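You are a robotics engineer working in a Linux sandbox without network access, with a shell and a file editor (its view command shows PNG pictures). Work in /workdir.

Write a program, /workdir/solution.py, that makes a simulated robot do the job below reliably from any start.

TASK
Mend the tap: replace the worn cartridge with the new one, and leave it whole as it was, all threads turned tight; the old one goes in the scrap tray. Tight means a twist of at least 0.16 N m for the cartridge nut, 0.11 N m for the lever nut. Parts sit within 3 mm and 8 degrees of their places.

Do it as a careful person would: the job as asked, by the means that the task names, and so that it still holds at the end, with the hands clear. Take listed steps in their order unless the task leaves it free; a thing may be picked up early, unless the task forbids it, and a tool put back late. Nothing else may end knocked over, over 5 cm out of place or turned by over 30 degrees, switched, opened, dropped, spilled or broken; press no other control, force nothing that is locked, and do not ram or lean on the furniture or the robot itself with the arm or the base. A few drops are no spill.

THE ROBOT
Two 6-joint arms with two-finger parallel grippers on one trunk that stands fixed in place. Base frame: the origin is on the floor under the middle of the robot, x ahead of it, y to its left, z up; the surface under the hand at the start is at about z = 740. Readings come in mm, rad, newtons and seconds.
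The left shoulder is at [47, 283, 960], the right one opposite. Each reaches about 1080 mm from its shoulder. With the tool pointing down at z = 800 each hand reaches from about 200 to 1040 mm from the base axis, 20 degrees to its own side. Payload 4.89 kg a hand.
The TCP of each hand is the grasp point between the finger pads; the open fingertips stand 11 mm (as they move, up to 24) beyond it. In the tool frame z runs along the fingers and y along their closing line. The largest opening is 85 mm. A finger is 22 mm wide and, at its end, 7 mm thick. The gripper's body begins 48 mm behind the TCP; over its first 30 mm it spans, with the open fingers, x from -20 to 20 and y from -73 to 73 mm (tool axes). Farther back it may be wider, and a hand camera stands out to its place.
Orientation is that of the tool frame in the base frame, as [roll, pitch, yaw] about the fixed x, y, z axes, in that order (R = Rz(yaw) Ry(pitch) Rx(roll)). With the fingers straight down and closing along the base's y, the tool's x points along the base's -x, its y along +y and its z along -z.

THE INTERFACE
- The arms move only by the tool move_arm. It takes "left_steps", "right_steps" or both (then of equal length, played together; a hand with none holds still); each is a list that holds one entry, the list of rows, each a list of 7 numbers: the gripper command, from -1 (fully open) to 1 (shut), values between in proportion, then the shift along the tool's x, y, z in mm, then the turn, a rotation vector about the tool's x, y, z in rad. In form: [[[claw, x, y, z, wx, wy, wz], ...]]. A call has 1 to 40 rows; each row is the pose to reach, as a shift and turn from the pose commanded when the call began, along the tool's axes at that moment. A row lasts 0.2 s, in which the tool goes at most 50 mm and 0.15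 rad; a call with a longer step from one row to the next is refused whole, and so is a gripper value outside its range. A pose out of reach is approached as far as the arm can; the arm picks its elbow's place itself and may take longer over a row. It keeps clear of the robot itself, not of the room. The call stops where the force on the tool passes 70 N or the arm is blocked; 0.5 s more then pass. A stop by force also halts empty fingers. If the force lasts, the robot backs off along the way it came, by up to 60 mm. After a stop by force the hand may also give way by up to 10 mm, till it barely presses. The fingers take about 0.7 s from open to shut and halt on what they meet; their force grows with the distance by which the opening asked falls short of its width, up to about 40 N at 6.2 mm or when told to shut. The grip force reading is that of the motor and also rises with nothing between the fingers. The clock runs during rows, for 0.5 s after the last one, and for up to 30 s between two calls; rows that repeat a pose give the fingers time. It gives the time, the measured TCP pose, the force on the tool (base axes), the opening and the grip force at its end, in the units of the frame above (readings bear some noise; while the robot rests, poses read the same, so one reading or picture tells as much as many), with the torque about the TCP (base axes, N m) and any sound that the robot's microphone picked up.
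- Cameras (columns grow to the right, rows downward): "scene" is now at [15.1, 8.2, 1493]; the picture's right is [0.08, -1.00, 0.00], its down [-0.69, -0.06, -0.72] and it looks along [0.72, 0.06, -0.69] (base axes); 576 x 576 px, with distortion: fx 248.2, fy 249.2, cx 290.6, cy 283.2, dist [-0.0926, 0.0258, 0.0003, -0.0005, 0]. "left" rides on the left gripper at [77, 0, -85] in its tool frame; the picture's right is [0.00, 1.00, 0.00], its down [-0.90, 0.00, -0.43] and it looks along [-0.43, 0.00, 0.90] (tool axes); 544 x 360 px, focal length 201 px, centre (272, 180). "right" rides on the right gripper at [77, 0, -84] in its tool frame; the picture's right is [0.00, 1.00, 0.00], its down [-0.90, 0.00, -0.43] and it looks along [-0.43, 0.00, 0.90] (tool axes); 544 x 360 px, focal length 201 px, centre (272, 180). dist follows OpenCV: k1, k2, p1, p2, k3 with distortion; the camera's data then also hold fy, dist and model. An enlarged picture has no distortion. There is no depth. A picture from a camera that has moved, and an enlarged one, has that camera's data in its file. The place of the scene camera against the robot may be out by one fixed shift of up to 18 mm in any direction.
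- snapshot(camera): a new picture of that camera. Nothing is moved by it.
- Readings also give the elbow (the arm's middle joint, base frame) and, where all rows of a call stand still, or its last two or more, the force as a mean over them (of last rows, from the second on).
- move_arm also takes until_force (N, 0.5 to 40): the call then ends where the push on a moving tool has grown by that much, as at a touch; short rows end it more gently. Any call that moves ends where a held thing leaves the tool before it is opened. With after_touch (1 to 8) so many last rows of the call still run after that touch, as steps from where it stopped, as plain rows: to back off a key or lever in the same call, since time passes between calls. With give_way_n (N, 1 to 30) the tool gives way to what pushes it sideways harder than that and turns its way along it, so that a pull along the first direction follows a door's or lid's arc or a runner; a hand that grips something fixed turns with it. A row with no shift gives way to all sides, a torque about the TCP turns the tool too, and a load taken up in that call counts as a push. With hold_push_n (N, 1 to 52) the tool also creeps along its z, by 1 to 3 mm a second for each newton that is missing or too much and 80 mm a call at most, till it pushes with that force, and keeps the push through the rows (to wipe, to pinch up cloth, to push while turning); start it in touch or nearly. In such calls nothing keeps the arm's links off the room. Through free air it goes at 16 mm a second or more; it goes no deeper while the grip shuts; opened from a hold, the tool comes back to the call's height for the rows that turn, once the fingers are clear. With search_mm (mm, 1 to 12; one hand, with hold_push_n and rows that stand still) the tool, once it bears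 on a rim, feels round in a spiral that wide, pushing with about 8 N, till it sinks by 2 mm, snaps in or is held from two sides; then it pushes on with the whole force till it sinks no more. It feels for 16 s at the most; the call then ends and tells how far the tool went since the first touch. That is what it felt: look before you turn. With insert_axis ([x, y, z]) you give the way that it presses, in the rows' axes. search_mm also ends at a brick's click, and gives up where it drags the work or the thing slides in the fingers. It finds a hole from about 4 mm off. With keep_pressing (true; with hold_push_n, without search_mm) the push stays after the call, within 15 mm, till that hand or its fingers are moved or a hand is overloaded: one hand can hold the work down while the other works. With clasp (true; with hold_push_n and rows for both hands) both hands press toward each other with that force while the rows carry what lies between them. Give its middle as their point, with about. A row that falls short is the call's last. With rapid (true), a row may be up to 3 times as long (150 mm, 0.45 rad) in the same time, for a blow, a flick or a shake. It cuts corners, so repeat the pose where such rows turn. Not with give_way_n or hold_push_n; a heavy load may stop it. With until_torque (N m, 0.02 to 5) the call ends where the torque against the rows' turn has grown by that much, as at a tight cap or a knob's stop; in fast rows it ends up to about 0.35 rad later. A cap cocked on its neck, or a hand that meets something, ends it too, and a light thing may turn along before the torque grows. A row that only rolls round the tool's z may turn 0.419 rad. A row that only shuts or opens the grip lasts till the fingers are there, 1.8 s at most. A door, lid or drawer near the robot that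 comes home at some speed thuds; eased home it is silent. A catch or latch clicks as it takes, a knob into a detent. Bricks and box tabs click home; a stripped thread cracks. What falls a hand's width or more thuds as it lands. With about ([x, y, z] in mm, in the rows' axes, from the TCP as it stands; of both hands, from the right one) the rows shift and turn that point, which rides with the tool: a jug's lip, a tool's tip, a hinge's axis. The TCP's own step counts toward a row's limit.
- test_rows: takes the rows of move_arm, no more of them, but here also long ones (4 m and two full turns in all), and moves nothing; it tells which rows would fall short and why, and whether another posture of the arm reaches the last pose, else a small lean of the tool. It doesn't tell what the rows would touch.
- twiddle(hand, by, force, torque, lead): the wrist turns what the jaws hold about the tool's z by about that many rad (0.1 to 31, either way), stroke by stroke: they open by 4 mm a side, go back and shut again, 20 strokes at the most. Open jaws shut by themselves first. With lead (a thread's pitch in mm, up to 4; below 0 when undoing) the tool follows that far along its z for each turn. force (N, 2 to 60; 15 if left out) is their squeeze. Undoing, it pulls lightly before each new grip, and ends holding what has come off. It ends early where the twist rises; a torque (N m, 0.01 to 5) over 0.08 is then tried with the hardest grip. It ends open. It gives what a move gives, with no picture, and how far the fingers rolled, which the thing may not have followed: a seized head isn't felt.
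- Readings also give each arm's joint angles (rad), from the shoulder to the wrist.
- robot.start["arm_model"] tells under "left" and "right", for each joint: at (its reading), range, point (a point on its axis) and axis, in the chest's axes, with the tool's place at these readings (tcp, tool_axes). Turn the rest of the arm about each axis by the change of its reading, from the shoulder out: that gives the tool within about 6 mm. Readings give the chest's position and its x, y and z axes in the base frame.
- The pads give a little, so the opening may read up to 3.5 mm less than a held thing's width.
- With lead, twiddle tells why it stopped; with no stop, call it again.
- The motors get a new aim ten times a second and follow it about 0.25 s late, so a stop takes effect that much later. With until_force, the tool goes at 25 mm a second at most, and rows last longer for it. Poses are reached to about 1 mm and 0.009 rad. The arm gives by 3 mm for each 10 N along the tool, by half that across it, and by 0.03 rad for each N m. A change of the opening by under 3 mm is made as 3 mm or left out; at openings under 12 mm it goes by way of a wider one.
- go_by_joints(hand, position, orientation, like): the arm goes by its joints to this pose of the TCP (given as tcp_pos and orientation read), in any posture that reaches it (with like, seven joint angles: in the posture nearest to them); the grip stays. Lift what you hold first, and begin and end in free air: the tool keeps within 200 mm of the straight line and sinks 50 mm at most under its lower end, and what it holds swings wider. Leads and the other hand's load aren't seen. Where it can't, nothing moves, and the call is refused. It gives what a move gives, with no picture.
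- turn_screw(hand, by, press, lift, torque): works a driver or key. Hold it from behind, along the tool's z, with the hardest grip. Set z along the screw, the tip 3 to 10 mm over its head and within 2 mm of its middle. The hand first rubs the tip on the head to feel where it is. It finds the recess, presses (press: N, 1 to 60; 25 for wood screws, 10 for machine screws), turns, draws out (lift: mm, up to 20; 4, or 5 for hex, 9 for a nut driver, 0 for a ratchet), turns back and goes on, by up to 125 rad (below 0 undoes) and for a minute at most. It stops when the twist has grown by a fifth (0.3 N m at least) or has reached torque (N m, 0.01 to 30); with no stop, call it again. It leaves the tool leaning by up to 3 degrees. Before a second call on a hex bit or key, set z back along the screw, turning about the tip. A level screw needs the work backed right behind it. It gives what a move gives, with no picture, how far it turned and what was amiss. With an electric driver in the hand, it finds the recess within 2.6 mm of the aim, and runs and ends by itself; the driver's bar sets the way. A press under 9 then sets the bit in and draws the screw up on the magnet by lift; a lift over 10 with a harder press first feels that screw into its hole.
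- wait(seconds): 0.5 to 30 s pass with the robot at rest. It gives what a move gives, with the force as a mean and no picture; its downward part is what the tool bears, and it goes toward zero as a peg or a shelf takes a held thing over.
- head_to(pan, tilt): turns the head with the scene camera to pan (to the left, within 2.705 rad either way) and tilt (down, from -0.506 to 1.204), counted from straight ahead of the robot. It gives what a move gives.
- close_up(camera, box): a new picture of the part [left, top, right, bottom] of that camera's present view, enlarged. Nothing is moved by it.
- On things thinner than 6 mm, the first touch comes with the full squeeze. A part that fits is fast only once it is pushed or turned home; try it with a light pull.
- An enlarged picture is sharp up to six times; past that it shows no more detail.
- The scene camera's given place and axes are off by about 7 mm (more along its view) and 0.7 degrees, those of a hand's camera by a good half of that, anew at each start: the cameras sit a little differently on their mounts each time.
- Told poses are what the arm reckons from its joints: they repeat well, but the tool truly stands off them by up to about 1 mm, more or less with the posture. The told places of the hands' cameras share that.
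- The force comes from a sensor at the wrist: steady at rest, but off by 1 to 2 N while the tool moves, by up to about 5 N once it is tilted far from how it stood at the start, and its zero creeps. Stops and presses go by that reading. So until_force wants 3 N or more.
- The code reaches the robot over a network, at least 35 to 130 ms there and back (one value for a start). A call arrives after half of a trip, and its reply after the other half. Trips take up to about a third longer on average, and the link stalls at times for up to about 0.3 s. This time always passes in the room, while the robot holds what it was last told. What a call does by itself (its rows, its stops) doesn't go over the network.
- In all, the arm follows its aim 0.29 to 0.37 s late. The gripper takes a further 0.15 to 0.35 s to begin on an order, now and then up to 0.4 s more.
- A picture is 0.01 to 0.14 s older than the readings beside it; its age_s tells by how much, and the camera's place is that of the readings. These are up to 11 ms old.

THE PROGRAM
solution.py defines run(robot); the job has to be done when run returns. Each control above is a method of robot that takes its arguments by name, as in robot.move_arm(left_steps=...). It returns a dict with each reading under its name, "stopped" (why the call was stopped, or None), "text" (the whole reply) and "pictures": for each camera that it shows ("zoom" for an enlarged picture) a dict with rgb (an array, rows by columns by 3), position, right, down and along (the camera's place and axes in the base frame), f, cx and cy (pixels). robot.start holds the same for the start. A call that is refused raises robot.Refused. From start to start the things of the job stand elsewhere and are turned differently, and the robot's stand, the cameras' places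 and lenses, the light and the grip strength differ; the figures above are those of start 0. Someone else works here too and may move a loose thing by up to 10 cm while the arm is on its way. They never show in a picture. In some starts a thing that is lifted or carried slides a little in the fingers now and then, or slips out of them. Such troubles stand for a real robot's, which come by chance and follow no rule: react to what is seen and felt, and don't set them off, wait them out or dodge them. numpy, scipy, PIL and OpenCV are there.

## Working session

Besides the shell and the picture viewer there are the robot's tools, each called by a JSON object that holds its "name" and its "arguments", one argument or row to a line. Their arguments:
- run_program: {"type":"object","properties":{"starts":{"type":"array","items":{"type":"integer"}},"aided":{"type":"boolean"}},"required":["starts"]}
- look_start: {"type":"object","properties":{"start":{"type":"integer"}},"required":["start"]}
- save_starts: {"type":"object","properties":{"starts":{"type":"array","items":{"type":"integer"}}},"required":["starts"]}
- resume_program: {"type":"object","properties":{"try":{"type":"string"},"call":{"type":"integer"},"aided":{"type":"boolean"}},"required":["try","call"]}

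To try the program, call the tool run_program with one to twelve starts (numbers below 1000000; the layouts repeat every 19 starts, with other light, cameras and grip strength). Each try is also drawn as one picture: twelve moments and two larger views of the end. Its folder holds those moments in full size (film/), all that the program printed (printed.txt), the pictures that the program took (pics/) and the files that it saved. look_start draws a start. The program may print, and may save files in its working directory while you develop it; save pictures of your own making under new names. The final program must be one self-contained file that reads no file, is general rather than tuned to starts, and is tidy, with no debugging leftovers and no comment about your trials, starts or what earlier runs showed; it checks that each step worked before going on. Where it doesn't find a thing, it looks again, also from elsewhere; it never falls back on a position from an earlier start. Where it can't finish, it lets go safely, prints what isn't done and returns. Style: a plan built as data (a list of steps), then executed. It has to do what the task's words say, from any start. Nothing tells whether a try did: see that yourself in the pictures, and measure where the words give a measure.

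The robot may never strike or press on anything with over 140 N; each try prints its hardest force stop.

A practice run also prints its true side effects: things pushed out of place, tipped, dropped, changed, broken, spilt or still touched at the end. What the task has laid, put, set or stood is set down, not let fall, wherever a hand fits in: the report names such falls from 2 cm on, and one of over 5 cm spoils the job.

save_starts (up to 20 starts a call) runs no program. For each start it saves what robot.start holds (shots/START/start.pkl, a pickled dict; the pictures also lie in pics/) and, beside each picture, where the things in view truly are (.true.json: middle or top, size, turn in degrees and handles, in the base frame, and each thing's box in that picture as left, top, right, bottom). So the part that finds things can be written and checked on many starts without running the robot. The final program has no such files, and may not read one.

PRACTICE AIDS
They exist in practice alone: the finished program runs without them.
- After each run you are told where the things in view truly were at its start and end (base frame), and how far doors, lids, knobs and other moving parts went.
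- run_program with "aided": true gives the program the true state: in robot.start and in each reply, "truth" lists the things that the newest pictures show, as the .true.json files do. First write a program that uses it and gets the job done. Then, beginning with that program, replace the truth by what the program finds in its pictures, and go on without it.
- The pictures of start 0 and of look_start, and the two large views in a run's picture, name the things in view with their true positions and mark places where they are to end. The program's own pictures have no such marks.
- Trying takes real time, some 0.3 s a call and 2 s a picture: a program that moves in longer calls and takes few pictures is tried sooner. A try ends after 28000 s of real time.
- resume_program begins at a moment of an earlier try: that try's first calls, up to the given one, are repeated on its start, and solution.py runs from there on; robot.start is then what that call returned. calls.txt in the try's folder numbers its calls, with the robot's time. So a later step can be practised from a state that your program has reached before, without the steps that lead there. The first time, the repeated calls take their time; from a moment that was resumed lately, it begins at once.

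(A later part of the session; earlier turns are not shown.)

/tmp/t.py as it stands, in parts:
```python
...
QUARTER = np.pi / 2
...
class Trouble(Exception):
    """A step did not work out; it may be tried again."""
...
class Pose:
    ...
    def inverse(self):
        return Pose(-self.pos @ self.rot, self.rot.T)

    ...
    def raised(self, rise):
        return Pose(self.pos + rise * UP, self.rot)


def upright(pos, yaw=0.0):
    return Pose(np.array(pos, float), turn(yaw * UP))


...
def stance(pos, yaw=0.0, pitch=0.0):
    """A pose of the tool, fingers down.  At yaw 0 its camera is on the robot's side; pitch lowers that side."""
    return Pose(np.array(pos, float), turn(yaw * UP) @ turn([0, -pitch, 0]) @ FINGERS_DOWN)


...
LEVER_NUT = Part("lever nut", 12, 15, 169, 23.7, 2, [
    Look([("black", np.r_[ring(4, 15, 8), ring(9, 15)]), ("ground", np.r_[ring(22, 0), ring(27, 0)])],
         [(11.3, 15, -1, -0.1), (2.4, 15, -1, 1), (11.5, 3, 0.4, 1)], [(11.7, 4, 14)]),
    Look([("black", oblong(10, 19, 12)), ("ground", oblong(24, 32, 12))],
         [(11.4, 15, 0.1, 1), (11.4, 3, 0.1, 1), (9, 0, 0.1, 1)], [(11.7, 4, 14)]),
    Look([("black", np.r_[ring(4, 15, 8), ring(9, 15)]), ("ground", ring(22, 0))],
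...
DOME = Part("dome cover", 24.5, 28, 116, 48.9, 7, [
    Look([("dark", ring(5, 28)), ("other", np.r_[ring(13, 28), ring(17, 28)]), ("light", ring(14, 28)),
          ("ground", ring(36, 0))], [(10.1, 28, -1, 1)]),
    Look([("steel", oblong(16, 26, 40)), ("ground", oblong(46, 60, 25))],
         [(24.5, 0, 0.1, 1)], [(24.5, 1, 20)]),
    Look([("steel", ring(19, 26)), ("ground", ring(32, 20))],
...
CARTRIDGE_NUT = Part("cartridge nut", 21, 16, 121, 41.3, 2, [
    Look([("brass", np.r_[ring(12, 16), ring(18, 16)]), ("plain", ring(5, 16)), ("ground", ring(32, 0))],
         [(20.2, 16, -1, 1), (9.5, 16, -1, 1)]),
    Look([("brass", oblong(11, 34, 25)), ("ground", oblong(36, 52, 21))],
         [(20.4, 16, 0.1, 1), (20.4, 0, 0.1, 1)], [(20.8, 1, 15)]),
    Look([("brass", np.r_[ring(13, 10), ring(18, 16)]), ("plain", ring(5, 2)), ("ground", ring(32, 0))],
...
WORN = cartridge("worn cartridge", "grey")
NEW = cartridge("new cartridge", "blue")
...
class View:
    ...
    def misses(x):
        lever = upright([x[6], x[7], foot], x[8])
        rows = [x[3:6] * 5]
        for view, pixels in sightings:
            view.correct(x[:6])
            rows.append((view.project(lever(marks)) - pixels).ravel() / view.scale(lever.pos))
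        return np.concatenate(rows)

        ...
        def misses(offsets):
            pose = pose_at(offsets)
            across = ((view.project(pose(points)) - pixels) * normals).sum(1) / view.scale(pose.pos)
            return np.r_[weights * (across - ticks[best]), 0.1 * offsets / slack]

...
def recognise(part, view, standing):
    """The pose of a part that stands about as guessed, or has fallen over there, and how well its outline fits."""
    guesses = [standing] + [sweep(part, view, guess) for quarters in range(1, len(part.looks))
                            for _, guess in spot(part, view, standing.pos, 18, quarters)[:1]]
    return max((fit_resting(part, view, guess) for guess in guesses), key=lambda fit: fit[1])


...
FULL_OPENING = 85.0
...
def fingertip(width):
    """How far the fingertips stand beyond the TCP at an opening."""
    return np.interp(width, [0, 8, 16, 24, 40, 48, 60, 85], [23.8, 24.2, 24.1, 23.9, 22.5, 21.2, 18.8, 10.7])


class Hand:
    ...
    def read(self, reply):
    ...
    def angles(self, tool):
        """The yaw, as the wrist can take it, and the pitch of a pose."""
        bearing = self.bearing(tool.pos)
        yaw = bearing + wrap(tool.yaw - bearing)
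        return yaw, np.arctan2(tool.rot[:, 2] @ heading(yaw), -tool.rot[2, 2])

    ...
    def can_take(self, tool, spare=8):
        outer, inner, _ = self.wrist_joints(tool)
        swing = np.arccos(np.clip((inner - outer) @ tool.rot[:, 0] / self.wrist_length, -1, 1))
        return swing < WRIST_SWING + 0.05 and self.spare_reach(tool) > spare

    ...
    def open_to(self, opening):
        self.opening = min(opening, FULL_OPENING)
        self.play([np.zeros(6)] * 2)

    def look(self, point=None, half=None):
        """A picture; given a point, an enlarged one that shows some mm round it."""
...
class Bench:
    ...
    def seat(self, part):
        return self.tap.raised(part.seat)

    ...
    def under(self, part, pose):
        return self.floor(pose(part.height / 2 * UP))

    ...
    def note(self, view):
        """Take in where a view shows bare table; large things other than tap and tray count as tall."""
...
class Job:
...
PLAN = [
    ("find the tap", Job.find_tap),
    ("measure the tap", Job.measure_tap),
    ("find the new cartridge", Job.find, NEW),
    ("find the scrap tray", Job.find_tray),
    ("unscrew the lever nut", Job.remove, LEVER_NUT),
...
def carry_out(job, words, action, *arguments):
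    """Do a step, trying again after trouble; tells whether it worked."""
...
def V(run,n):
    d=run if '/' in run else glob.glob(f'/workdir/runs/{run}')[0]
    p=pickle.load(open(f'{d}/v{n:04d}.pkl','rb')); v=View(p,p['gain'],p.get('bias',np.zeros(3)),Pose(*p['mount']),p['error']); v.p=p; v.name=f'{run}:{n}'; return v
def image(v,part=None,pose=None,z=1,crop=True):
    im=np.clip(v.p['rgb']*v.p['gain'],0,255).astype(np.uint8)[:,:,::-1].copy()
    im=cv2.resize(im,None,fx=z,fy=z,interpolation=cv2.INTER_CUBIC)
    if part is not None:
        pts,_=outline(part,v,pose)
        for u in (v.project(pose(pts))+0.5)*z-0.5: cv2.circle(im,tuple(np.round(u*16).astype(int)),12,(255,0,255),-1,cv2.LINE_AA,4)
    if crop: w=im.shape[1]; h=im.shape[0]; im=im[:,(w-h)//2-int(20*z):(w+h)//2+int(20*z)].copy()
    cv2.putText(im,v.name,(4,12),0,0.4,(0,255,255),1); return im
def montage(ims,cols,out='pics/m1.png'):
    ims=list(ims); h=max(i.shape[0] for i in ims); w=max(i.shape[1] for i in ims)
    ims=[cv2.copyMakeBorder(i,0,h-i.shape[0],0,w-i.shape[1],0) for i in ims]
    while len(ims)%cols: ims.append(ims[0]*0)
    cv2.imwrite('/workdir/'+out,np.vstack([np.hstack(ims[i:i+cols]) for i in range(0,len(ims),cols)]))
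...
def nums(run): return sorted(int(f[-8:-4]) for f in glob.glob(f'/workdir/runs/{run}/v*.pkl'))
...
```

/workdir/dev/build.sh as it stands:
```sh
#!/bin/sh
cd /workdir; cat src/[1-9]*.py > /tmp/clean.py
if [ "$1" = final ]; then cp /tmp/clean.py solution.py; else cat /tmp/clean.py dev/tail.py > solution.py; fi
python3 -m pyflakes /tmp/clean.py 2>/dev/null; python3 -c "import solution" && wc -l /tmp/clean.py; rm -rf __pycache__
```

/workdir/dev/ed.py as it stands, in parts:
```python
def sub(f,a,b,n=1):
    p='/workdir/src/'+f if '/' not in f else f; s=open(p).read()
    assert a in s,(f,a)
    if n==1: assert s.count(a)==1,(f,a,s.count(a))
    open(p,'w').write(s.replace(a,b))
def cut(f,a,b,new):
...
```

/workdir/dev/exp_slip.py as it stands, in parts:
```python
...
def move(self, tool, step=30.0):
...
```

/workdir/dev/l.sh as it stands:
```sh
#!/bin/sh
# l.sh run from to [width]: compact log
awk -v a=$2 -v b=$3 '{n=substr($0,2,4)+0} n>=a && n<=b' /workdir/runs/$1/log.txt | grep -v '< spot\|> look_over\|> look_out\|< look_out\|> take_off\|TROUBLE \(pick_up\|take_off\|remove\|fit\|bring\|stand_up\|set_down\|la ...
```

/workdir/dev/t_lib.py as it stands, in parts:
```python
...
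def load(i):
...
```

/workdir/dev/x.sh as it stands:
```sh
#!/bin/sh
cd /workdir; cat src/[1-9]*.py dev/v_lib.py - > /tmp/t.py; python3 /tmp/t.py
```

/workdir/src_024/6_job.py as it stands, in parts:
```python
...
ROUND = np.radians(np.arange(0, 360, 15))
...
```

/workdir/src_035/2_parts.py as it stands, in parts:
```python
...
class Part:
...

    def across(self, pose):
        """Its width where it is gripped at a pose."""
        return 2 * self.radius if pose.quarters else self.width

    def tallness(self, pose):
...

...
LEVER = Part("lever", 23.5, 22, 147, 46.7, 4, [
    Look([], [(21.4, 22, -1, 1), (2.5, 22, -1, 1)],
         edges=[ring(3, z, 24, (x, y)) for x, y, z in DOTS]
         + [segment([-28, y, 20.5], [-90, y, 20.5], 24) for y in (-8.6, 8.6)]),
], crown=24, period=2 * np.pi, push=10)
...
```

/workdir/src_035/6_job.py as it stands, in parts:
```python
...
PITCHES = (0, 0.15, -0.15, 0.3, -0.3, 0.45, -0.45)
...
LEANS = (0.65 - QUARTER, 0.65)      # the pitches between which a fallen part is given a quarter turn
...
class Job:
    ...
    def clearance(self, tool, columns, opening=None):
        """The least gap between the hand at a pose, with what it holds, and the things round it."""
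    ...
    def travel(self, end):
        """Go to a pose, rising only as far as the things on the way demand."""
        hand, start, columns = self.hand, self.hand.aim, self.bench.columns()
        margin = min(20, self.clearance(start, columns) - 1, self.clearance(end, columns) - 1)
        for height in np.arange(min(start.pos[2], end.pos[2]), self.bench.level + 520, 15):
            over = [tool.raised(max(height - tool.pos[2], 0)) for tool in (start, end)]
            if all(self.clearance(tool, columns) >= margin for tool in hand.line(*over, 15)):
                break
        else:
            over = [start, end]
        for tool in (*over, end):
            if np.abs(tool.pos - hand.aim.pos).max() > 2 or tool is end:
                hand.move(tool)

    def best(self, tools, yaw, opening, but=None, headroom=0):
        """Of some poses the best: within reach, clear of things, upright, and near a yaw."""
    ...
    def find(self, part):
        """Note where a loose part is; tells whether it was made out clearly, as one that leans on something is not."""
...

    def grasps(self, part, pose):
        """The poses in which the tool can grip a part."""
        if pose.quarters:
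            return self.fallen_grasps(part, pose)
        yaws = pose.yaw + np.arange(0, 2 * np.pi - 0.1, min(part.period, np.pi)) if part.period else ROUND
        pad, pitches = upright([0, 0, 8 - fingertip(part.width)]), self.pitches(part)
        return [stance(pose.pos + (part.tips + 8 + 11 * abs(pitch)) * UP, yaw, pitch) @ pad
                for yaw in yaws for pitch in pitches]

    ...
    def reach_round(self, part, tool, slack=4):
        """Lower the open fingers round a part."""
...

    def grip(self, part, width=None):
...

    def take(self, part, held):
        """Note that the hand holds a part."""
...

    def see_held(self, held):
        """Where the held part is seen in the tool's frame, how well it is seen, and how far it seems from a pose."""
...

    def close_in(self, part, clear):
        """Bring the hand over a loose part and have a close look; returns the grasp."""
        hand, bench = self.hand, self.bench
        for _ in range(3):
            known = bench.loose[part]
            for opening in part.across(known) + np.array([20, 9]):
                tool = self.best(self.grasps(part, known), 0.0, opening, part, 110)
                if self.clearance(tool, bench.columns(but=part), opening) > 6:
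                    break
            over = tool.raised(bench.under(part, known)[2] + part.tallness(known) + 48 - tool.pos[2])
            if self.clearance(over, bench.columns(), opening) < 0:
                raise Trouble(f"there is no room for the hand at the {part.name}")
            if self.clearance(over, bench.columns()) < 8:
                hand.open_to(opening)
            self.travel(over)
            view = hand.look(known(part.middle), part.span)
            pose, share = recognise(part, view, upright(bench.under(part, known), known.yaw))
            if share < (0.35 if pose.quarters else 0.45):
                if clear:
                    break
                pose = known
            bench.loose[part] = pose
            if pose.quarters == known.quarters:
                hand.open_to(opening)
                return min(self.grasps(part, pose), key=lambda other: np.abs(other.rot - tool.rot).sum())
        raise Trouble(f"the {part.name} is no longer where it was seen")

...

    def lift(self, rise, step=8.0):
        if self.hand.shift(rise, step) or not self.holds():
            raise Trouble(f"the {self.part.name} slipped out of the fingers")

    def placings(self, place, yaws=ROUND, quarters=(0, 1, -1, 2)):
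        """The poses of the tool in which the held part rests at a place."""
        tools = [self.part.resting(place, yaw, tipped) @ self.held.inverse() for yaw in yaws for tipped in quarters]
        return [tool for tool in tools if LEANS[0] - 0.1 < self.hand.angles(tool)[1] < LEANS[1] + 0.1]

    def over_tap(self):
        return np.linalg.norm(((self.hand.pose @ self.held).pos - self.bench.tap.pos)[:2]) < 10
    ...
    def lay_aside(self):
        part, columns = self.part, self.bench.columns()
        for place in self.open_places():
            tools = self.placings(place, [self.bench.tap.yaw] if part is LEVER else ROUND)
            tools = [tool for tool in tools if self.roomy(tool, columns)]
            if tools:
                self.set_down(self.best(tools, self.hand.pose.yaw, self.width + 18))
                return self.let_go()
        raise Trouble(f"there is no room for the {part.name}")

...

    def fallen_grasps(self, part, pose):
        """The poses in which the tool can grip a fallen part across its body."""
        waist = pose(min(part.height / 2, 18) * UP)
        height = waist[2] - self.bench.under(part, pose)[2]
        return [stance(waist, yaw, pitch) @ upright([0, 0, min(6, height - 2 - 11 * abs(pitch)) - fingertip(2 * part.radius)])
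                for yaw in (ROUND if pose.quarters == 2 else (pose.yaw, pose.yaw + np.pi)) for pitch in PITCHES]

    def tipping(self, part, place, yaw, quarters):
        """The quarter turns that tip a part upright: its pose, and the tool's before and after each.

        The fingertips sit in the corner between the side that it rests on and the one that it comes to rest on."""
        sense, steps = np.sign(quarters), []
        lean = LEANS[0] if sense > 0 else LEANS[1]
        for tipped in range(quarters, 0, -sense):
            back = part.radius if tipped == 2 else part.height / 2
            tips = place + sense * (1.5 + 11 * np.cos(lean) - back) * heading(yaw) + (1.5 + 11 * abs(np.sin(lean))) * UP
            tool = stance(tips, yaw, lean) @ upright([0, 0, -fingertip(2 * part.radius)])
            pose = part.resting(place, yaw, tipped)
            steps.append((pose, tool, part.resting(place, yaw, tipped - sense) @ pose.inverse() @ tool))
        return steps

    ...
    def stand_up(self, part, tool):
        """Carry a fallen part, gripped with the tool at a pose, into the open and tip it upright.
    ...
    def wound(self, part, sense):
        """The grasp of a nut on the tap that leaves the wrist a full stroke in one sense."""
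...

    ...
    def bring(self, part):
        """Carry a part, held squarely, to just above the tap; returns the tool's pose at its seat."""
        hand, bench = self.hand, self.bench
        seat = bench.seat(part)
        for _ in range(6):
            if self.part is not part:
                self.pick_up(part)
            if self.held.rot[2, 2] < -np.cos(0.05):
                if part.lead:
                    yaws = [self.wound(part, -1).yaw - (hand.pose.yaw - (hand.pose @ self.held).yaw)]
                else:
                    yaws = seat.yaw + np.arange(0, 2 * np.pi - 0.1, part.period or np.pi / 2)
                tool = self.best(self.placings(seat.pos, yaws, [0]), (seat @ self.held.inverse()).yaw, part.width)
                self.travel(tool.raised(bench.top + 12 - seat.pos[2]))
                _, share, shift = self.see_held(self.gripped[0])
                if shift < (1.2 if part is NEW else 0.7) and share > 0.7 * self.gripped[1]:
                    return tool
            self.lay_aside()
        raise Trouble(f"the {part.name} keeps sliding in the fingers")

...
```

View /workdir/pics/m1.png

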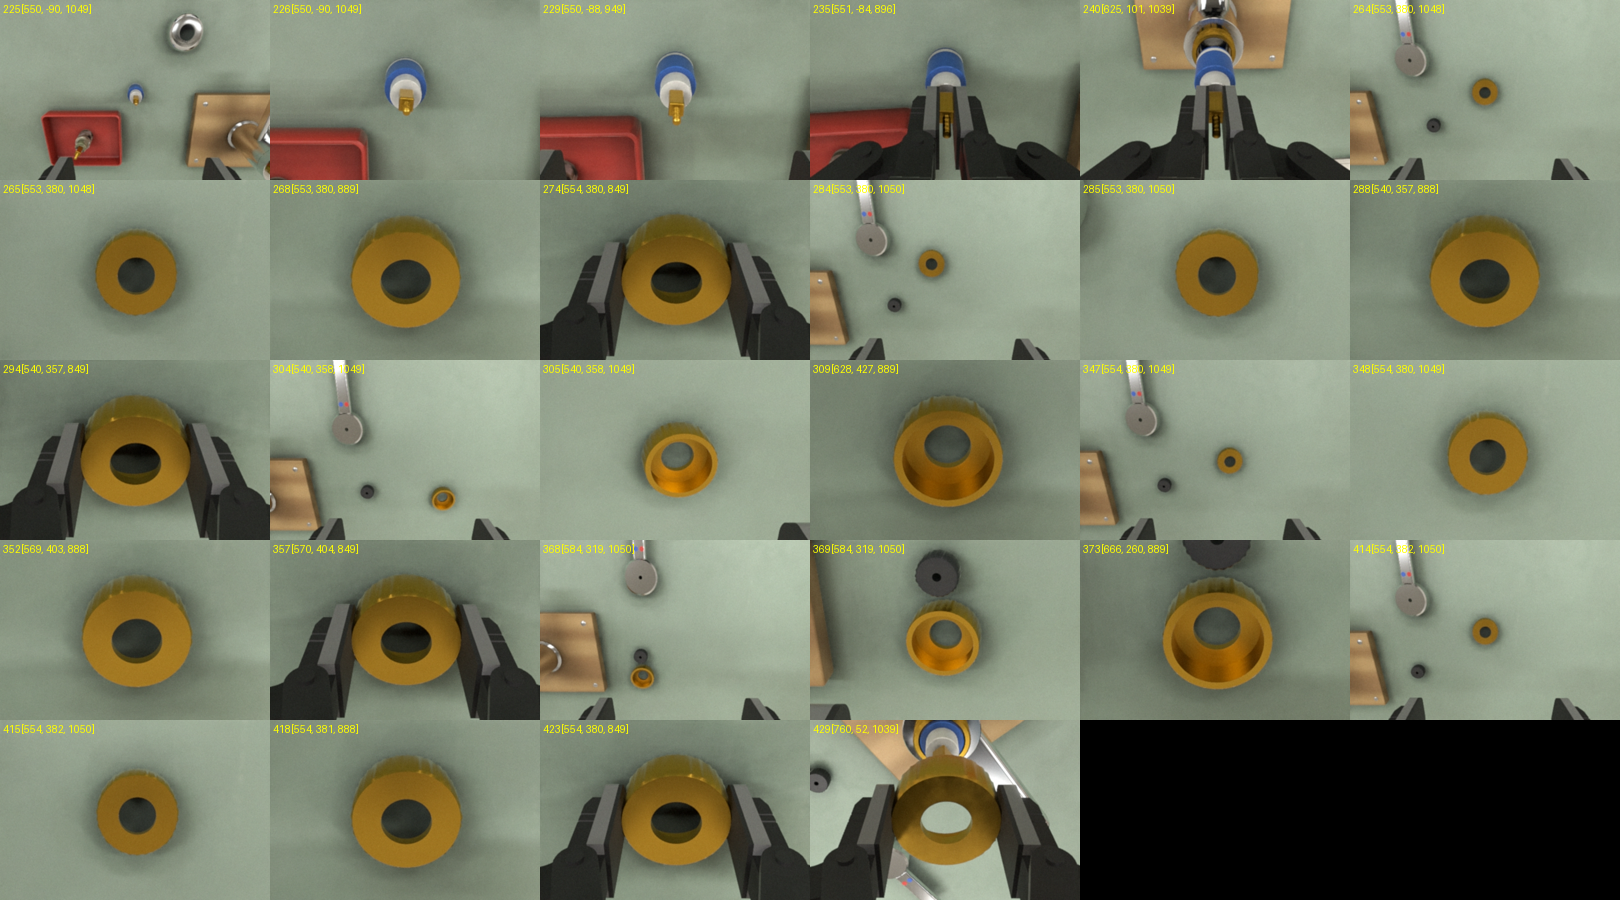

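```bash
cd /workdir/dev; cat exp_slip.py; python3 - <<'EOF'
from ed import *
sub('2_parts.py','''    def across(self, pose):
        """Its width where it is gripped at a pose."""
        return 2 * self.radius if pose.quarters else self.width
''','''    def across(self, pose, endwise=False):
        """Its width where it is gripped at a pose."""
        if endwise:
            return self.height
        return 2 * self.radius if pose.quarters else self.width
''')
sub('6_job.py','''    def grasps(self, part, pose):
        """The poses in which the tool can grip a part."""
        if pose.quarters:
            return self.fallen_grasps(part, pose)
''','''    def grasps(self, part, pose, endwise=False):
        """The poses in which the tool can grip a part."""
        if pose.quarters:
            return self.fallen_grasps(part, pose, endwise)
''')
cut('6_job.py','    def close_in(self, part, clear):','    def lift(self, rise','''    def choose_grasp(self, part, pose):
        """The tool's pose and opening for a loose part, and whether it is gripped endwise.  A miss changes the choice."""
        columns, retries, choices = self.bench.columns(but=part), len(self.misses) - 1, []
        yaw = pose.yaw if part is LEVER else 1.2 * retries
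        for endwise in (retries % 2 == 1, retries % 2 == 0) if pose.quarters == 1 else [False]:
            for slack in (20, 9):
                opening = min(part.across(pose, endwise) + slack, FULL_OPENING)
                tool = self.best(self.grasps(part, pose, endwise), yaw, opening, part, 110)
                choices.append((self.clearance(tool, columns, opening), tool, opening, endwise))
                if choices[-1][0] > 6:
                    return tool, opening, endwise
        return max(choices, key=lambda choice: choice[0])[1:]

    def close_in(self, part, clear):
        """Bring the hand over a loose part and have a close look; returns the grasp and whether it is endwise."""
        hand, bench = self.hand, self.bench
        for _ in range(3):
            known = bench.loose[part]
            tool, opening, endwise = self.choose_grasp(part, known)
            over = tool.raised(bench.under(part, known)[2] + part.tallness(known) + 48 - tool.pos[2])
            if self.clearance(over, bench.columns(), opening) < 0:
                raise Trouble(f"there is no room for the hand at the {part.name}")
            if self.clearance(over, bench.columns()) < 8:
                hand.open_to(opening)
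            self.travel(over)
            view = hand.look(known(part.middle), part.span)
            pose, share = recognise(part, view, upright(bench.under(part, known), known.yaw))
            if share < (0.35 if pose.quarters else 0.45):
                if clear:
                    break
                pose = known
            bench.loose[part] = pose
            if pose.quarters == known.quarters:
                hand.open_to(opening)
                moved = tool.pos + pose(part.middle) - known(part.middle)
                return min(self.grasps(part, pose, endwise), key=lambda other: (
                    np.abs(other.rot - tool.rot).sum() + np.linalg.norm(other.pos - moved) / 1000)), endwise
        raise Trouble(f"the {part.name} is no longer where it was seen")

    def pick_up(self, part):
        """Take a loose part upright.  One that leans or lies against something is first moved into the open."""
        hand, bench = self.hand, self.bench
        for _ in range(5):
            hand.open_to(FULL_OPENING)
            clear = self.find(part)
            self.misses.append(bench.loose[part](part.middle))
            tool, endwise = self.close_in(part, clear)
            hand.move(tool.raised(hand.aim.pos[2] - tool.pos[2]), 10)
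            self.reach_round(part, tool, 4 if clear else part.radius)
            self.grip(part, part.across(bench.loose[part], endwise))
            if endwise or not clear:
                self.take(part, hand.pose.inverse() @ bench.loose[part])
                self.lift(20)
                self.lay_aside()
            elif bench.loose[part].quarters:
                self.stand_up(part, tool)
            else:
                break
        else:
            raise Trouble(f"the {part.name} does not stay upright")
        held = hand.pose.inverse() @ bench.loose[part]
        held.pos[1] = 0
        self.take(part, held)
        self.gripped = self.see_held(held)
        self.lift(20)

''')
sub('6_job.py','''        return [tool for tool in tools if LEANS[0] - 0.1 < self.hand.angles(tool)[1] < LEANS[1] + 0.1]
''','''        return [tool for tool in tools
                if abs(tool.rot[2, 1]) < 0.5 and LEANS[0] - 0.1 < self.hand.angles(tool)[1] < LEANS[1] + 0.1]
''')
cut('6_job.py','    def fallen_grasps(self','    def tipping(self','''    def fallen_grasps(self, part, pose, endwise):
        """The poses in which the tool can grip a fallen part, across its body or from end to end."""
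        if endwise:
            waists = pose([[0, aside, part.height / 2] for aside in (0, -5, 5)])
            yaws = pose.yaw + QUARTER * np.array([1, -1])
        else:
            waists = pose([[0, 0, min(part.height / 2, 18)]])
            yaws = ROUND if pose.quarters == 2 else pose.yaw + np.array([0, np.pi])
        height, tips = waists[0, 2] - self.bench.under(part, pose)[2], fingertip(part.across(pose, endwise))
        return [stance(waist, yaw, pitch) @ upright([0, 0, min(6, height - 2 - 11 * abs(pitch)) - tips])
                for waist in waists for yaw in yaws for pitch in PITCHES]

''')
sub('6_job.py','''            tools = self.placings(place, [self.bench.tap.yaw] if part is LEVER else ROUND)
''','''            tools = self.placings(place, self.bench.tap.yaw + np.array([0, 0.8, -0.8]) if part is LEVER else ROUND)
''')
EOF
grep -n "def sub" -A12 ed.py | head -40
```

```text
# ======== injected slips ========
_move = Hand.move; _X = dict(done=set(), rng=None, P=0.4)
def move(self, tool, step=30.0):
    job = _S['job']
    if _X['rng'] is None: _X['rng'] = np.random.default_rng(int(self.robot.start['left_tcp_pos'][0] * 10) + int(self.robot.start['left_tcp_pos'][1] * 1000))
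    rng = _X['rng']; part = job.part
    if part is not None and self is job.hand and np.linalg.norm((tool.pos - self.aim.pos)[:2]) > 80:
        key = (part.name, WORN in job.bench.loose and job.bench.in_tray(WORN))
        if key not in _X['done']:
            _X['done'].add(key)
            if rng.random() < _X['P'] * (1.6 if part.height > 50 else 1):
                path = self.line(self.aim, tool, step)[:30]; k = int(rng.integers(0, len(path)))
                ms = [self.aim.inverse() @ p for p in path[:k + 3]]
                rows = [[1 if i < k else 1 - 2 * (job.width + 12) / 85, *np.r_[m.pos, turn_vector(m.rot)].tolist()] for i, m in enumerate(ms + ms[-1:] * 2)]
                self.read(self.robot.move_arm(left_steps=[rows])); self.aim = self.pose; self.open_to(0)
                log('INJECT', part.name, self.pose.pos)
                raise Trouble('(injected)')
    return _move(self, tool, step)
Hand.move = move
1:def sub(f,a,b,n=1):
2-    p='/workdir/src/'+f if '/' not in f else f; s=open(p).read()
3-    assert a in s,(f,a)
4-    if n==1: assert s.count(a)==1,(f,a,s.count(a))
5-    open(p,'w').write(s.replace(a,b))
6-def cut(f,a,b,new):
7-    p='/workdir/src/'+f if '/' not in f else f; s=open(p).read(); i=s.index(a); j=s.index(b,i) if b else len(s)
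8-    open(p,'w').write(s[:i]+new+s[j:])
```

```bash
cd /workdir/dev; python3 - <<'EOF'
from ed import *
cut('6_job.py','            if self.held.rot[2, 2] < -np.cos(0.05):','                self.travel(tool.raised(bench.top + 12','''            if part.lead:
                yaws = [self.wound(part, -1).yaw - (hand.pose.yaw - (hand.pose @ self.held).yaw)]
            else:
                yaws = seat.yaw + np.arange(0, 2 * np.pi - 0.1, part.period or QUARTER)
            tools = [tool for tool in self.placings(seat.pos, yaws, [0])
                     if tool.rot[2, 2] < -np.cos(0.05) and hand.can_take(tool)]
            if tools:
                tool = self.best(tools, (seat @ self.held.inverse()).yaw, part.width)
''')
EOF
sed -n '/def bring/,/def lower/p' ../src/6_job.py; cat exp_flip.py | head -40; grep -n "resume\|pkl" exp_*.py | head
```

```text
    def bring(self, part):
        """Carry a part, held squarely, to just above the tap; returns the tool's pose at its seat."""
        hand, bench = self.hand, self.bench
        seat = bench.seat(part)
        for _ in range(6):
            if self.part is not part:
                self.pick_up(part)
            if part.lead:
                yaws = [self.wound(part, -1).yaw - (hand.pose.yaw - (hand.pose @ self.held).yaw)]
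            else:
                yaws = seat.yaw + np.arange(0, 2 * np.pi - 0.1, part.period or QUARTER)
            tools = [tool for tool in self.placings(seat.pos, yaws, [0])
                     if tool.rot[2, 2] < -np.cos(0.05) and hand.can_take(tool)]
            if tools:
                tool = self.best(tools, (seat @ self.held.inverse()).yaw, part.width)
                self.travel(tool.raised(bench.top + 12 - seat.pos[2]))
                _, share, shift = self.see_held(self.gripped[0])
                if shift < (1.2 if part is NEW else 0.7) and share > 0.7 * self.gripped[1]:
                    return tool
            self.lay_aside()
        raise Trouble(f"the {part.name} keeps sliding in the fingers")

    def lower(self, part, tool):

def sample(job, part):
    hand, bench = job.hand, job.bench
    pose = bench.loose[part]; mid = pose(part.height / 2 * UP); place = bench.floor(mid)
    hand.open_to(85); job.look_over(place); a = hand.look(place, 150); b = hand.look(mid, part.span + 8)
    t = _S['truth'][NAMES.get(part.name, part.name)]; d = np.array(t['centre']) - mid
    log('SAMPLE', part.name, '|', a.num, b.num, t['tilt'], round(pose.yaw if pose.rot[:, 2] @ heading(pose.yaw) >= 0 else pose.yaw + np.pi, 3))
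    print(part.name[:11], pose.quarters, t['tilt'], np.round(d[:2]), end='; ')
    bench.loose[part] = Pose(pose.pos + [d[0], d[1], 0], pose.rot)
    return abs(t['tilt'] - 90 * pose.quarters) < 20
def tip(job, part):
    hand, bench = job.hand, job.bench; pose = bench.loose[part]; q = pose.quarters
    waist = pose(part.waist * UP); h = waist[2] - bench.level; pitch = 0.65
    depth = min(5, (h - 1 - 11 * abs(np.sin(pitch))) / np.cos(pitch)); opening = 2 * part.radius + 22; columns = bench.columns(part)
    tools = [stance(waist, yaw, pitch) @ upright([0, 0, depth - fingertip(2 * part.radius)]) for yaw in (ROUND if q == 0 else (pose.yaw, pose.yaw + np.pi))]
    if q == 1: tools = [t for t in tools if t.rot[:, 2] @ pose.rot[:, 2] > 0]
    tool = job.best(tools, hand.bearing(waist), opening, part, 60)
    hand.open_to(opening); job.travel(tool.raised(part.height + 15)); job.reach_round(part, tool); job.grip(part, 2 * part.radius)
    job.take(part, hand.pose.inverse() @ (pose if q else upright(pose.pos, tool.yaw))); job.lift(30)
    columns = bench.columns()
    for place in bench.free_places(part):
        tools = [t for t in job.placings(place, ROUND, q + 1) if hand.can_take(t.raised(40), 60) and job.clearance(t, columns, 70) > 25 and (q or (t @ job.held).rot[:, 2] @ heading(hand.bearing(place)) > 0.4)]
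        if tools and 130 < hand.spare_reach(stance(place + 225 * UP)) < 420: return job.set_down(job.best(tools, hand.bearing(place), 60))
def flip(job, part):
    job.take_off(part); job.lay_aside(); sample(job, part)
    tip(job, part)
    if not sample(job, part): return print()
    if part.height < 50:
        tip(job, part)
        if not sample(job, part): return print()
    while job.bench.loose[part].quarters:
        job.turn_over(part)
        if not sample(job, part): break
    print()
PLAN = PLAN[:4] + [("a", flip, LEVER_NUT), PLAN[5]] + [("a", flip, p) for p in (DOME, CARTRIDGE_NUT, WORN, NEW)]
```

```bash
cd /workdir; ls shots | head -3; ls shots/$(ls shots | head -1); cat > dev/exp_resume.py <<'EOF'

# ======== resume harness ========
import glob as _g
_P = {p.name: p for p in (LEVER_NUT, LEVER, DOME, CARTRIDGE_NUT, WORN, NEW)}
def run(robot):
    now = robot.start; r = Rec(robot)
    r.start = pickle.load(open(sorted(_g.glob('/workdir/shots/*/start.pkl'))[0], 'rb'))
    p, first, last = min(((pickle.load(open(f, 'rb')), a, b) for f, a, b in CASES), key=lambda c: np.linalg.norm(np.array(c[0]['position']) - Pose(np.array(now['left_tcp_pos']), Rotation.from_euler('xyz', now['left_orientation']).as_matrix())(c[0]['mount'][0])))
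    job = Job(r); hand, B, b = job.hand, job.bench, p['bench']
    hand.read(now); hand.aim = hand.pose
    hand.gain, hand.bias, hand.error, hand.mount = p['gain'], p['bias'], p['error'], Pose(*p['mount'])
    B.level = p['level']; B.tap = Pose(**b['tap']); B.tray = Pose(**b['tray']); B.fitted = [_P[n] for n in b['fitted']]
    B.loose = {_P[k]: Pose(**q) for k, q in b['loose'].items()}; B.bare = np.unpackbits(b['bare'])[:201 * 201].reshape(201, 201) > 0
    hand.lens = hand.look(); B.note(hand.lens)
    try:
        for step in PLAN[first:last]: print(step[0], carry_out(job, *step))
    except Exception:
        log(traceback.format_exc()); print(traceback.format_exc()[-600:])
EOF
for r in 034_start105 034_start109; do grep -n "INJECT new\|recognise new" runs/$r/log.txt | cut -c1-200 | sed -E 's/ +/ /g' | awk '/INJECT/{c=3} c-->0'; done
```

```text
0
1
10
pics
start.pkl
478:[ 284 497.9] INJECT new cartridge [850.8 150.4 955.4]
529:[ 323 538.2] < recognise new cartridge V323 P([719.5 -52. 740.1] y-90.0 t0.0) = [P([715.02 -16.08 752.6 ] y-86.8 t90.0),0.67] TRUE@538 c[716.0, -53.0, 752.0] z[735.0, 769.0] y1.0 tilt90
535:[ 326 543.8] < recognise new cartridge V326 P([717.14 -54.02 740.1 ] y-86.8 t0.0) = [P([716. -15.51 752.6 ] y-88.2 t90.0),0.64] TRUE@544 c[716.0, -53.0, 752.0] z[735.0, 769.0] y1.0 tilt90
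912:[ 547 864.3] INJECT new cartridge [650.4 100.3 953.1]
954:[ 563 887.7] < recognise new cartridge V563 P([602.37 -47.84 740.3 ] y-0.0 t0.0) = [P([592.28 -29.41 752.8 ] y-71.9 t90.0),0.52] TRUE@888 c[600.0, -65.0, 752.0] z[736.0, 769.0] y-164.0 tilt90
960:[ 566 893.0] < recognise new cartridge V566 P([604.06 -65.54 740.3 ] y-71.9 t0.0) = [P([590.32 -28.55 752.8 ] y-73.9 t90.0),0.78] TRUE@893 c[600.0, -65.0, 752.0] z[736.0, 769.0] y-164.0 tilt9
```

```bash
cd /workdir; cat > dev/mkres.sh <<'EOF'
#!/bin/sh
cd /workdir; dev/build.sh >/dev/null; cat dev/exp_resume.py >> solution.py; echo "CASES = $1" >> solution.py
EOF
chmod +x dev/mkres.sh; dev/mkres.sh "[('/workdir/runs/038_start132/v0244.pkl',9,10),('/workdir/runs/034_start105/v0323.pkl',9,10),('/workdir/runs/034_start109/v0563.pkl',9,10)]"; tail -1 solution.py; sed -n '244p' runs/038_start132/calls.txt; sed -n '323p' runs/034_start105/calls.txt
```

```text
CASES = [('/workdir/runs/038_start132/v0244.pkl',9,10),('/workdir/runs/034_start105/v0323.pkl',9,10),('/workdir/runs/034_start109/v0563.pkl',9,10)]
244 401.5 s close_up
323 538.6 s close_up
```

{"name": "resume_program", "arguments": {
  "try": "038_start132",
  "call": 244,
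  "aided": true
}}

```text
start 132: the program ran to its end; ended at 574 s after 119 calls; force stops 0; side effects: none; picture: runs/039_start132/film.png
truly, at the start (base frame, mm): new cartridge middle [626.0, -90.0, 778.0], turned 85.0 degrees; mixer lever middle [664.0, 100.0, 898.0], turned -90.0 degrees; dome cover middle [700.0, 100.0, 870.0], turned -90.0 degrees; lever nut middle [700.0, 100.0, 916.0], turned -90.0 degrees; scrap top [710.0, -180.0, 744.0], turned -90.0 degrees; scrap tray middle [710.0, -180.0, 754.0], turned -90.0 degrees
truly, at the end (base frame, mm): new cartridge middle [700.0, 99.0, 880.0], turned -178.0 degrees; mixer lever middle [545.0, 269.0, 751.0], turned -90.0 degrees; cartridge nut middle [641.0, 379.0, 748.0], turned 80.0 degrees; dome cover middle [541.0, -21.0, 754.0], turned -91.0 degrees; lever nut middle [699.0, 290.0, 747.0], turned 44.0 degrees; worn cartridge middle [709.0, -179.0, 782.0], turned -121.0 degrees; scrap top [710.0, -180.0, 744.0], turned -90.0 degrees; scrap tray middle [710.0, -180.0, 754.0], turned -90.0 degrees
push in the new cartridge True
```

{"name": "resume_program", "arguments": {
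  "try": "034_start105",
  "call": 323,
  "aided": true
}}

```text
start 105: the program ran to its end; ended at 708 s after 120 calls; force stops 0; side effects: none; picture: runs/040_start105/film.png
truly, at the start (base frame, mm): new cartridge middle [687.0, 73.0, 778.0], turned 106.0 degrees; mixer lever middle [814.0, 150.0, 898.0], turned -90.0 degrees; dome cover middle [850.0, 150.0, 870.0], turned -90.0 degrees; lever nut middle [850.0, 150.0, 916.0], turned -90.0 degrees; scrap top [860.0, -130.0, 744.0], turned -90.0 degrees
truly, at the end (base frame, mm): new cartridge middle [851.0, 150.0, 880.0], turned 1.0 degrees; mixer lever middle [684.0, 310.0, 751.0], turned -90.0 degrees; cartridge nut middle [770.0, 430.0, 748.0], turned 175.0 degrees; dome cover middle [679.0, -40.0, 754.0], turned -91.0 degrees; lever nut middle [834.0, 341.0, 747.0], turned 39.0 degrees; worn cartridge middle [855.0, -128.0, 782.0], turned -120.0 degrees; scrap top [860.0, -130.0, 744.0], turned -90.0 degrees; tap leaflet middle [1090.0, 320.0, 873.0], turned -89.0 degrees; scrap tray middle [860.0, -130.0, 754.0], turned -90.0 degrees
push in the new cartridge True
```

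{"name": "resume_program", "arguments": {
  "try": "034_start109",
  "call": 563,
  "aided": true
}}

```text
start 109: the program ran to its end; ended at 1029 s after 88 calls; force stops 0; side effects: none; picture: runs/041_start109/film.png
truly, at the start (base frame, mm): new cartridge middle [763.0, 18.0, 778.0], turned -93.0 degrees; mixer lever middle [614.0, 100.0, 898.0], turned -90.0 degrees; dome cover middle [650.0, 100.0, 870.0], turned -90.0 degrees; lever nut middle [650.0, 100.0, 916.0], turned -90.0 degrees; scrap top [547.0, -100.0, 744.0], turned 111.0 degrees; scrap tray middle [547.0, -100.0, 754.0], turned 111.0 degrees
truly, at the end (base frame, mm): new cartridge middle [650.0, 100.0, 880.0], turned -89.0 degrees; mixer lever middle [513.0, 269.0, 751.0], turned -90.0 degrees; cartridge nut middle [760.0, 279.0, 748.0], turned 18.0 degrees; dome cover middle [590.0, 379.0, 754.0], turned 34.0 degrees; lever nut middle [649.0, 289.0, 747.0], turned 44.0 degrees; worn cartridge middle [523.0, -105.0, 782.0], turned -18.0 degrees; scrap top [522.0, -105.0, 744.0], turned 123.0 degrees; scrap tray middle [522.0, -105.0, 754.0], turned 123.0 degrees
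push in the new cartridge True
```

```bash
cd /workdir; cp dev/solution_035.py solution.py; dev/x.sh <<'EOF'
for r in ('034_start109','041_start109'):
    last=None
    for n in nums(r):
        if r[:3]=='034' and n>563: break
        t=[t for t in (pickle.load(open(f'/workdir/runs/{r}/v{n:04d}.pkl','rb'))['truth'] or []) if 'scrap tray' in t['name']]
        if t and t[0].get('centre')!=last: last=t[0].get('centre'); print(r,n,last,t[0].get('yaw'))
EOF
for r in 039_start132 040_start105 041_start109; do echo $r; dev/l.sh $r 0 45 130 | grep "close_in =\|grip \|TROUBLE\|recognise\|HELD\|MOVED" | cut -c1-150 | head -9; done
```

```text
034_start109 7 [547.0, -100.0, 754.0] 111.0
041_start109 1 [547.0, -100.0, 754.0] 111.0
041_start109 16 [522.0, -105.0, 754.0] 123.0
039_start132
1 MOVED new cartridge [-120.51 -43.34 -42.2 ] tilt 90 yaw -110.0 tcp [586.7 55. 965.7]
33 < recognise new cartridge V33 P([586.25 55.25 740.2 ] y165.0 t0.0) = [P([614.02 44.25 752.7 ] y161.9 t90.0),0.55]  c[580.0, 56.
36 < recognise new cartridge V36 P([577.9 56.06 740.2 ] y161.9 t0.0) = [P([614.24 42.92 752.7 ] y159.4 t90.0),0.68]  c[580.0, 56.0
37 < close_in = [P([576.51 50.54 760.23] y69.4 t8.6),True]  c[580.0, 56.0, 752.0] z[736.0, 769.0] y-110.0 tilt90
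39 > grip new cartridge 76
45 HELD new cartridge true-believed [-0.23 0.87 -0.31] tilt 90 dyaw -0.3
040_start105
1 MOVED new cartridge [-134.78 -203.59 -42.1 ] tilt 90 yaw 1.0 tcp [722.9 -48.6 966.2]
29 < recognise new cartridge V29 P([716.25 -52. 740.1 ] y-90.0 t0.0) = [P([714.68 -15.77 752.6 ] y-86.7 t90.0),0.62]  c[716.0, -53
32 < recognise new cartridge V32 P([716.87 -53.71 740.1 ] y-86.7 t0.0) = [P([716.06 -16.04 752.6 ] y-88.8 t90.0),0.55]  c[716.0, -
33 < close_in = [P([721.87 -53.92 760.22] y1.2 t0.0),True]  c[716.0, -53.0, 752.0] z[735.0, 769.0] y1.0 tilt90
35 > grip new cartridge 76
41 HELD new cartridge true-believed [-0.76 -1.02 -0.2 ] tilt 91 dyaw -0.2
041_start109
1 MOVED new cartridge [ -50.37 -165.16 -42.3 ] tilt 90 yaw -164.0 tcp [650.1 100.3 981.3]
5 < recognise new cartridge V5 P([602.37 -47.84 740.3 ] y-0.0 t0.0) = [P([592.57 -29.56 752.8 ] y-71.9 t90.0),0.59]  c[600.0, -65.
8 < recognise new cartridge V8 P([604.37 -65.68 740.3 ] y-71.9 t0.0) = [P([589.95 -29.61 752.8 ] y-73.9 t90.0),0.38]  c[600.0, -65
9 < close_in = [P([606.38 -64.42 760.33] y16.1 t8.6),True]  c[600.0, -65.0, 752.0] z[736.0, 769.0] y-164.0 tilt90
11 > grip new cartridge 76
16 HELD new cartridge true-believed [-0.13 -0.99 -0.22] tilt 90 dyaw -0.1
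16 MOVED worn cartridge [-24.74 -4.93 -0.3 ] tilt 0 yaw -18.0 tcp [436.5 31.3 800. ]
25 < recognise new cartridge V25 P([430.33 32.94 740.3 ] y-75.0 t0.0) = [P([419.81 64.92 752.8 ] y-72.7 t90.0),0.62]  c[430.0, 29.
28 < recognise new cartridge V28 P([431.14 28.65 740.3 ] y-72.7 t0.0) = [P([421.06 65.7 752.8 ] y-74.3 t90.0),0.83]  c[430.0, 29.0
```

```bash
cd /workdir; dev/l.sh 041_start109 6 17 150; dev/x.sh <<'EOF'
v=V('041_start109',8); print(v.p['bench']['tray']['pos'], np.degrees(Pose(**v.p['bench']['tray']).yaw))
montage([image(V('041_start109',n),crop=False) for n in (4,8,16)],3)
EOF
```

```text
6 .9 -> [610.4, -64.3, 813.4] F [0.3, 0.5, 1.3] w 85.2 q 0.812 
7 .2 -> [610.6, -64.1, 813.7] F [0.4, 0.5, 1.1] w 85.2 q 0.812 
8 < recognise new cartridge V8 P([604.37 -65.68 740.3 ] y-71.9 t0.0) = [P([589.95 -29.61 752.8 ] y-73.9 t90.0),0.38]  c[600.0, -65.0, 752.0] z[736.0, 
9 .2 -> [610.6, -64.1, 813.6] F [0.4, 0.6, 1.5] w 85.2 q 0.812 
9 < close_in = [P([606.38 -64.42 760.33] y16.1 t8.6),True]  c[600.0, -65.0, 752.0] z[736.0, 769.0] y-164.0 tilt90
10 .2 -> [607.3, -64.5, 813.6] F [0.4, 0.3, 0.9] w 85.2 q 0.777 
10 > reach_round new cartridge P([606.38 -64.42 760.33] y16.1 t8.6) 4
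11 .15 {'until_force': 6} -> [606.7, -64.7, 760.2] F [0.1, -0.1, 1.4] w 85.2 q 0.778 
11 > grip new cartridge 76
12 .2 -> [606.8, -64.7, 760.6] F [0.3, -0.4, 1.5] w 76.0 q 0.777 
12 > take new cartridge P([ 5.25 38.42 8.48] y90.0 t89.7)
12 > lift 20
13 .4 -> [606.8, -64.6, 779.9] F [0.3, 0.0, 0.4] w 76.0 q 0.777 
13 > lay_aside 
13 > set_down P([436.35 31.3 760.6 ] y15.0 t8.7)
13 > travel P([436.35 31.3 800.6 ] y15.0 t8.7)
14 .8 -> [436.3, 31.3, 800.0] F [1.0, -0.3, 0.7] w 76.0 q 0.761 
15 .2 -> [436.5, 31.3, 800.0] F [0.8, 0.1, 0.9] w 76.0 q 0.759 
15 > see_held P([ 5.25 38.42 8.48] y90.0 t89.7)
16 HELD new cartridge true-believed [-0.13 -0.99 -0.22] tilt 90 dyaw -0.1
16 MOVED worn cartridge [-24.74 -4.93 -0.3 ] tilt 0 yaw -18.0 tcp [436.5 31.3 800. ]
16 < fit_held new cartridge V16 P([ 5.25 38.42 8.48] y90.0 t89.7) = [P([ 2.1 36.69 12.9 ] y90.0 t89.7),0.66]  c[430.0, 29.0, 792.0] z[775.0, 809.0] y-
16 < see_held = [P([ 2.1 36.69 12.9 ] y90.0 t89.7),0.66,2.84] 
17 .7 {'until_force': 5} -> [436.3, 31.4, 770.3] F [-0.4, 0.6, 1.4] w 76.0 q 0.759 
[ 548.  -100.   740.3] 23.999999999999996
```

View /workdir/pics/m1.png

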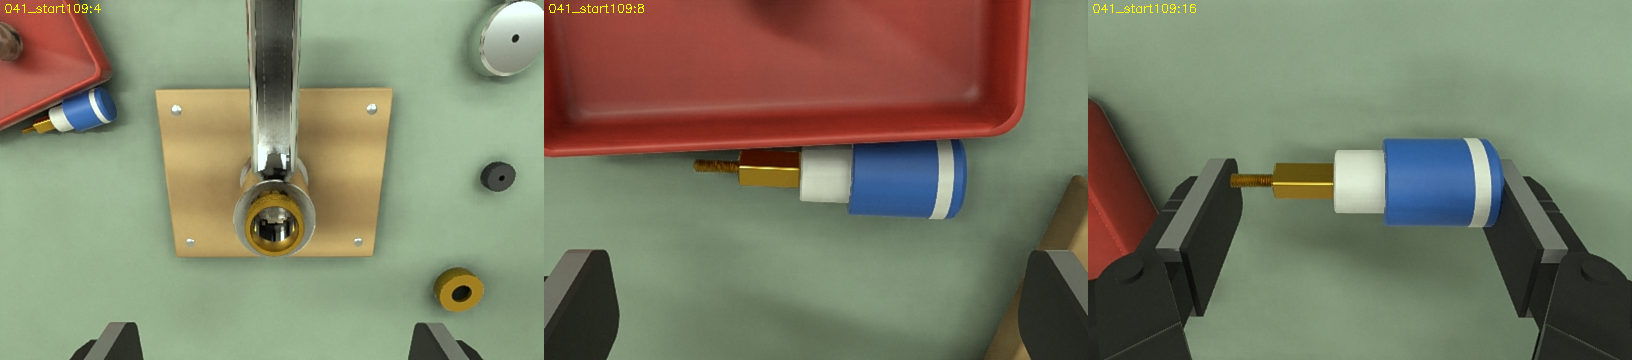

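```bash
cd /workdir/dev; python3 - <<'EOF'
from ed import *
sub('6_job.py','''        margin = min(20, self.clearance(start, columns) - 1, self.clearance(end, columns) - 1)
''','''        margin = np.clip(min(self.clearance(start, columns), self.clearance(end, columns)) - 1, 5, 20)
''')
EOF
cd ..; dev/build.sh; cat dev/exp_slip.py >> solution.py
```

```text
1514 /tmp/clean.py
```

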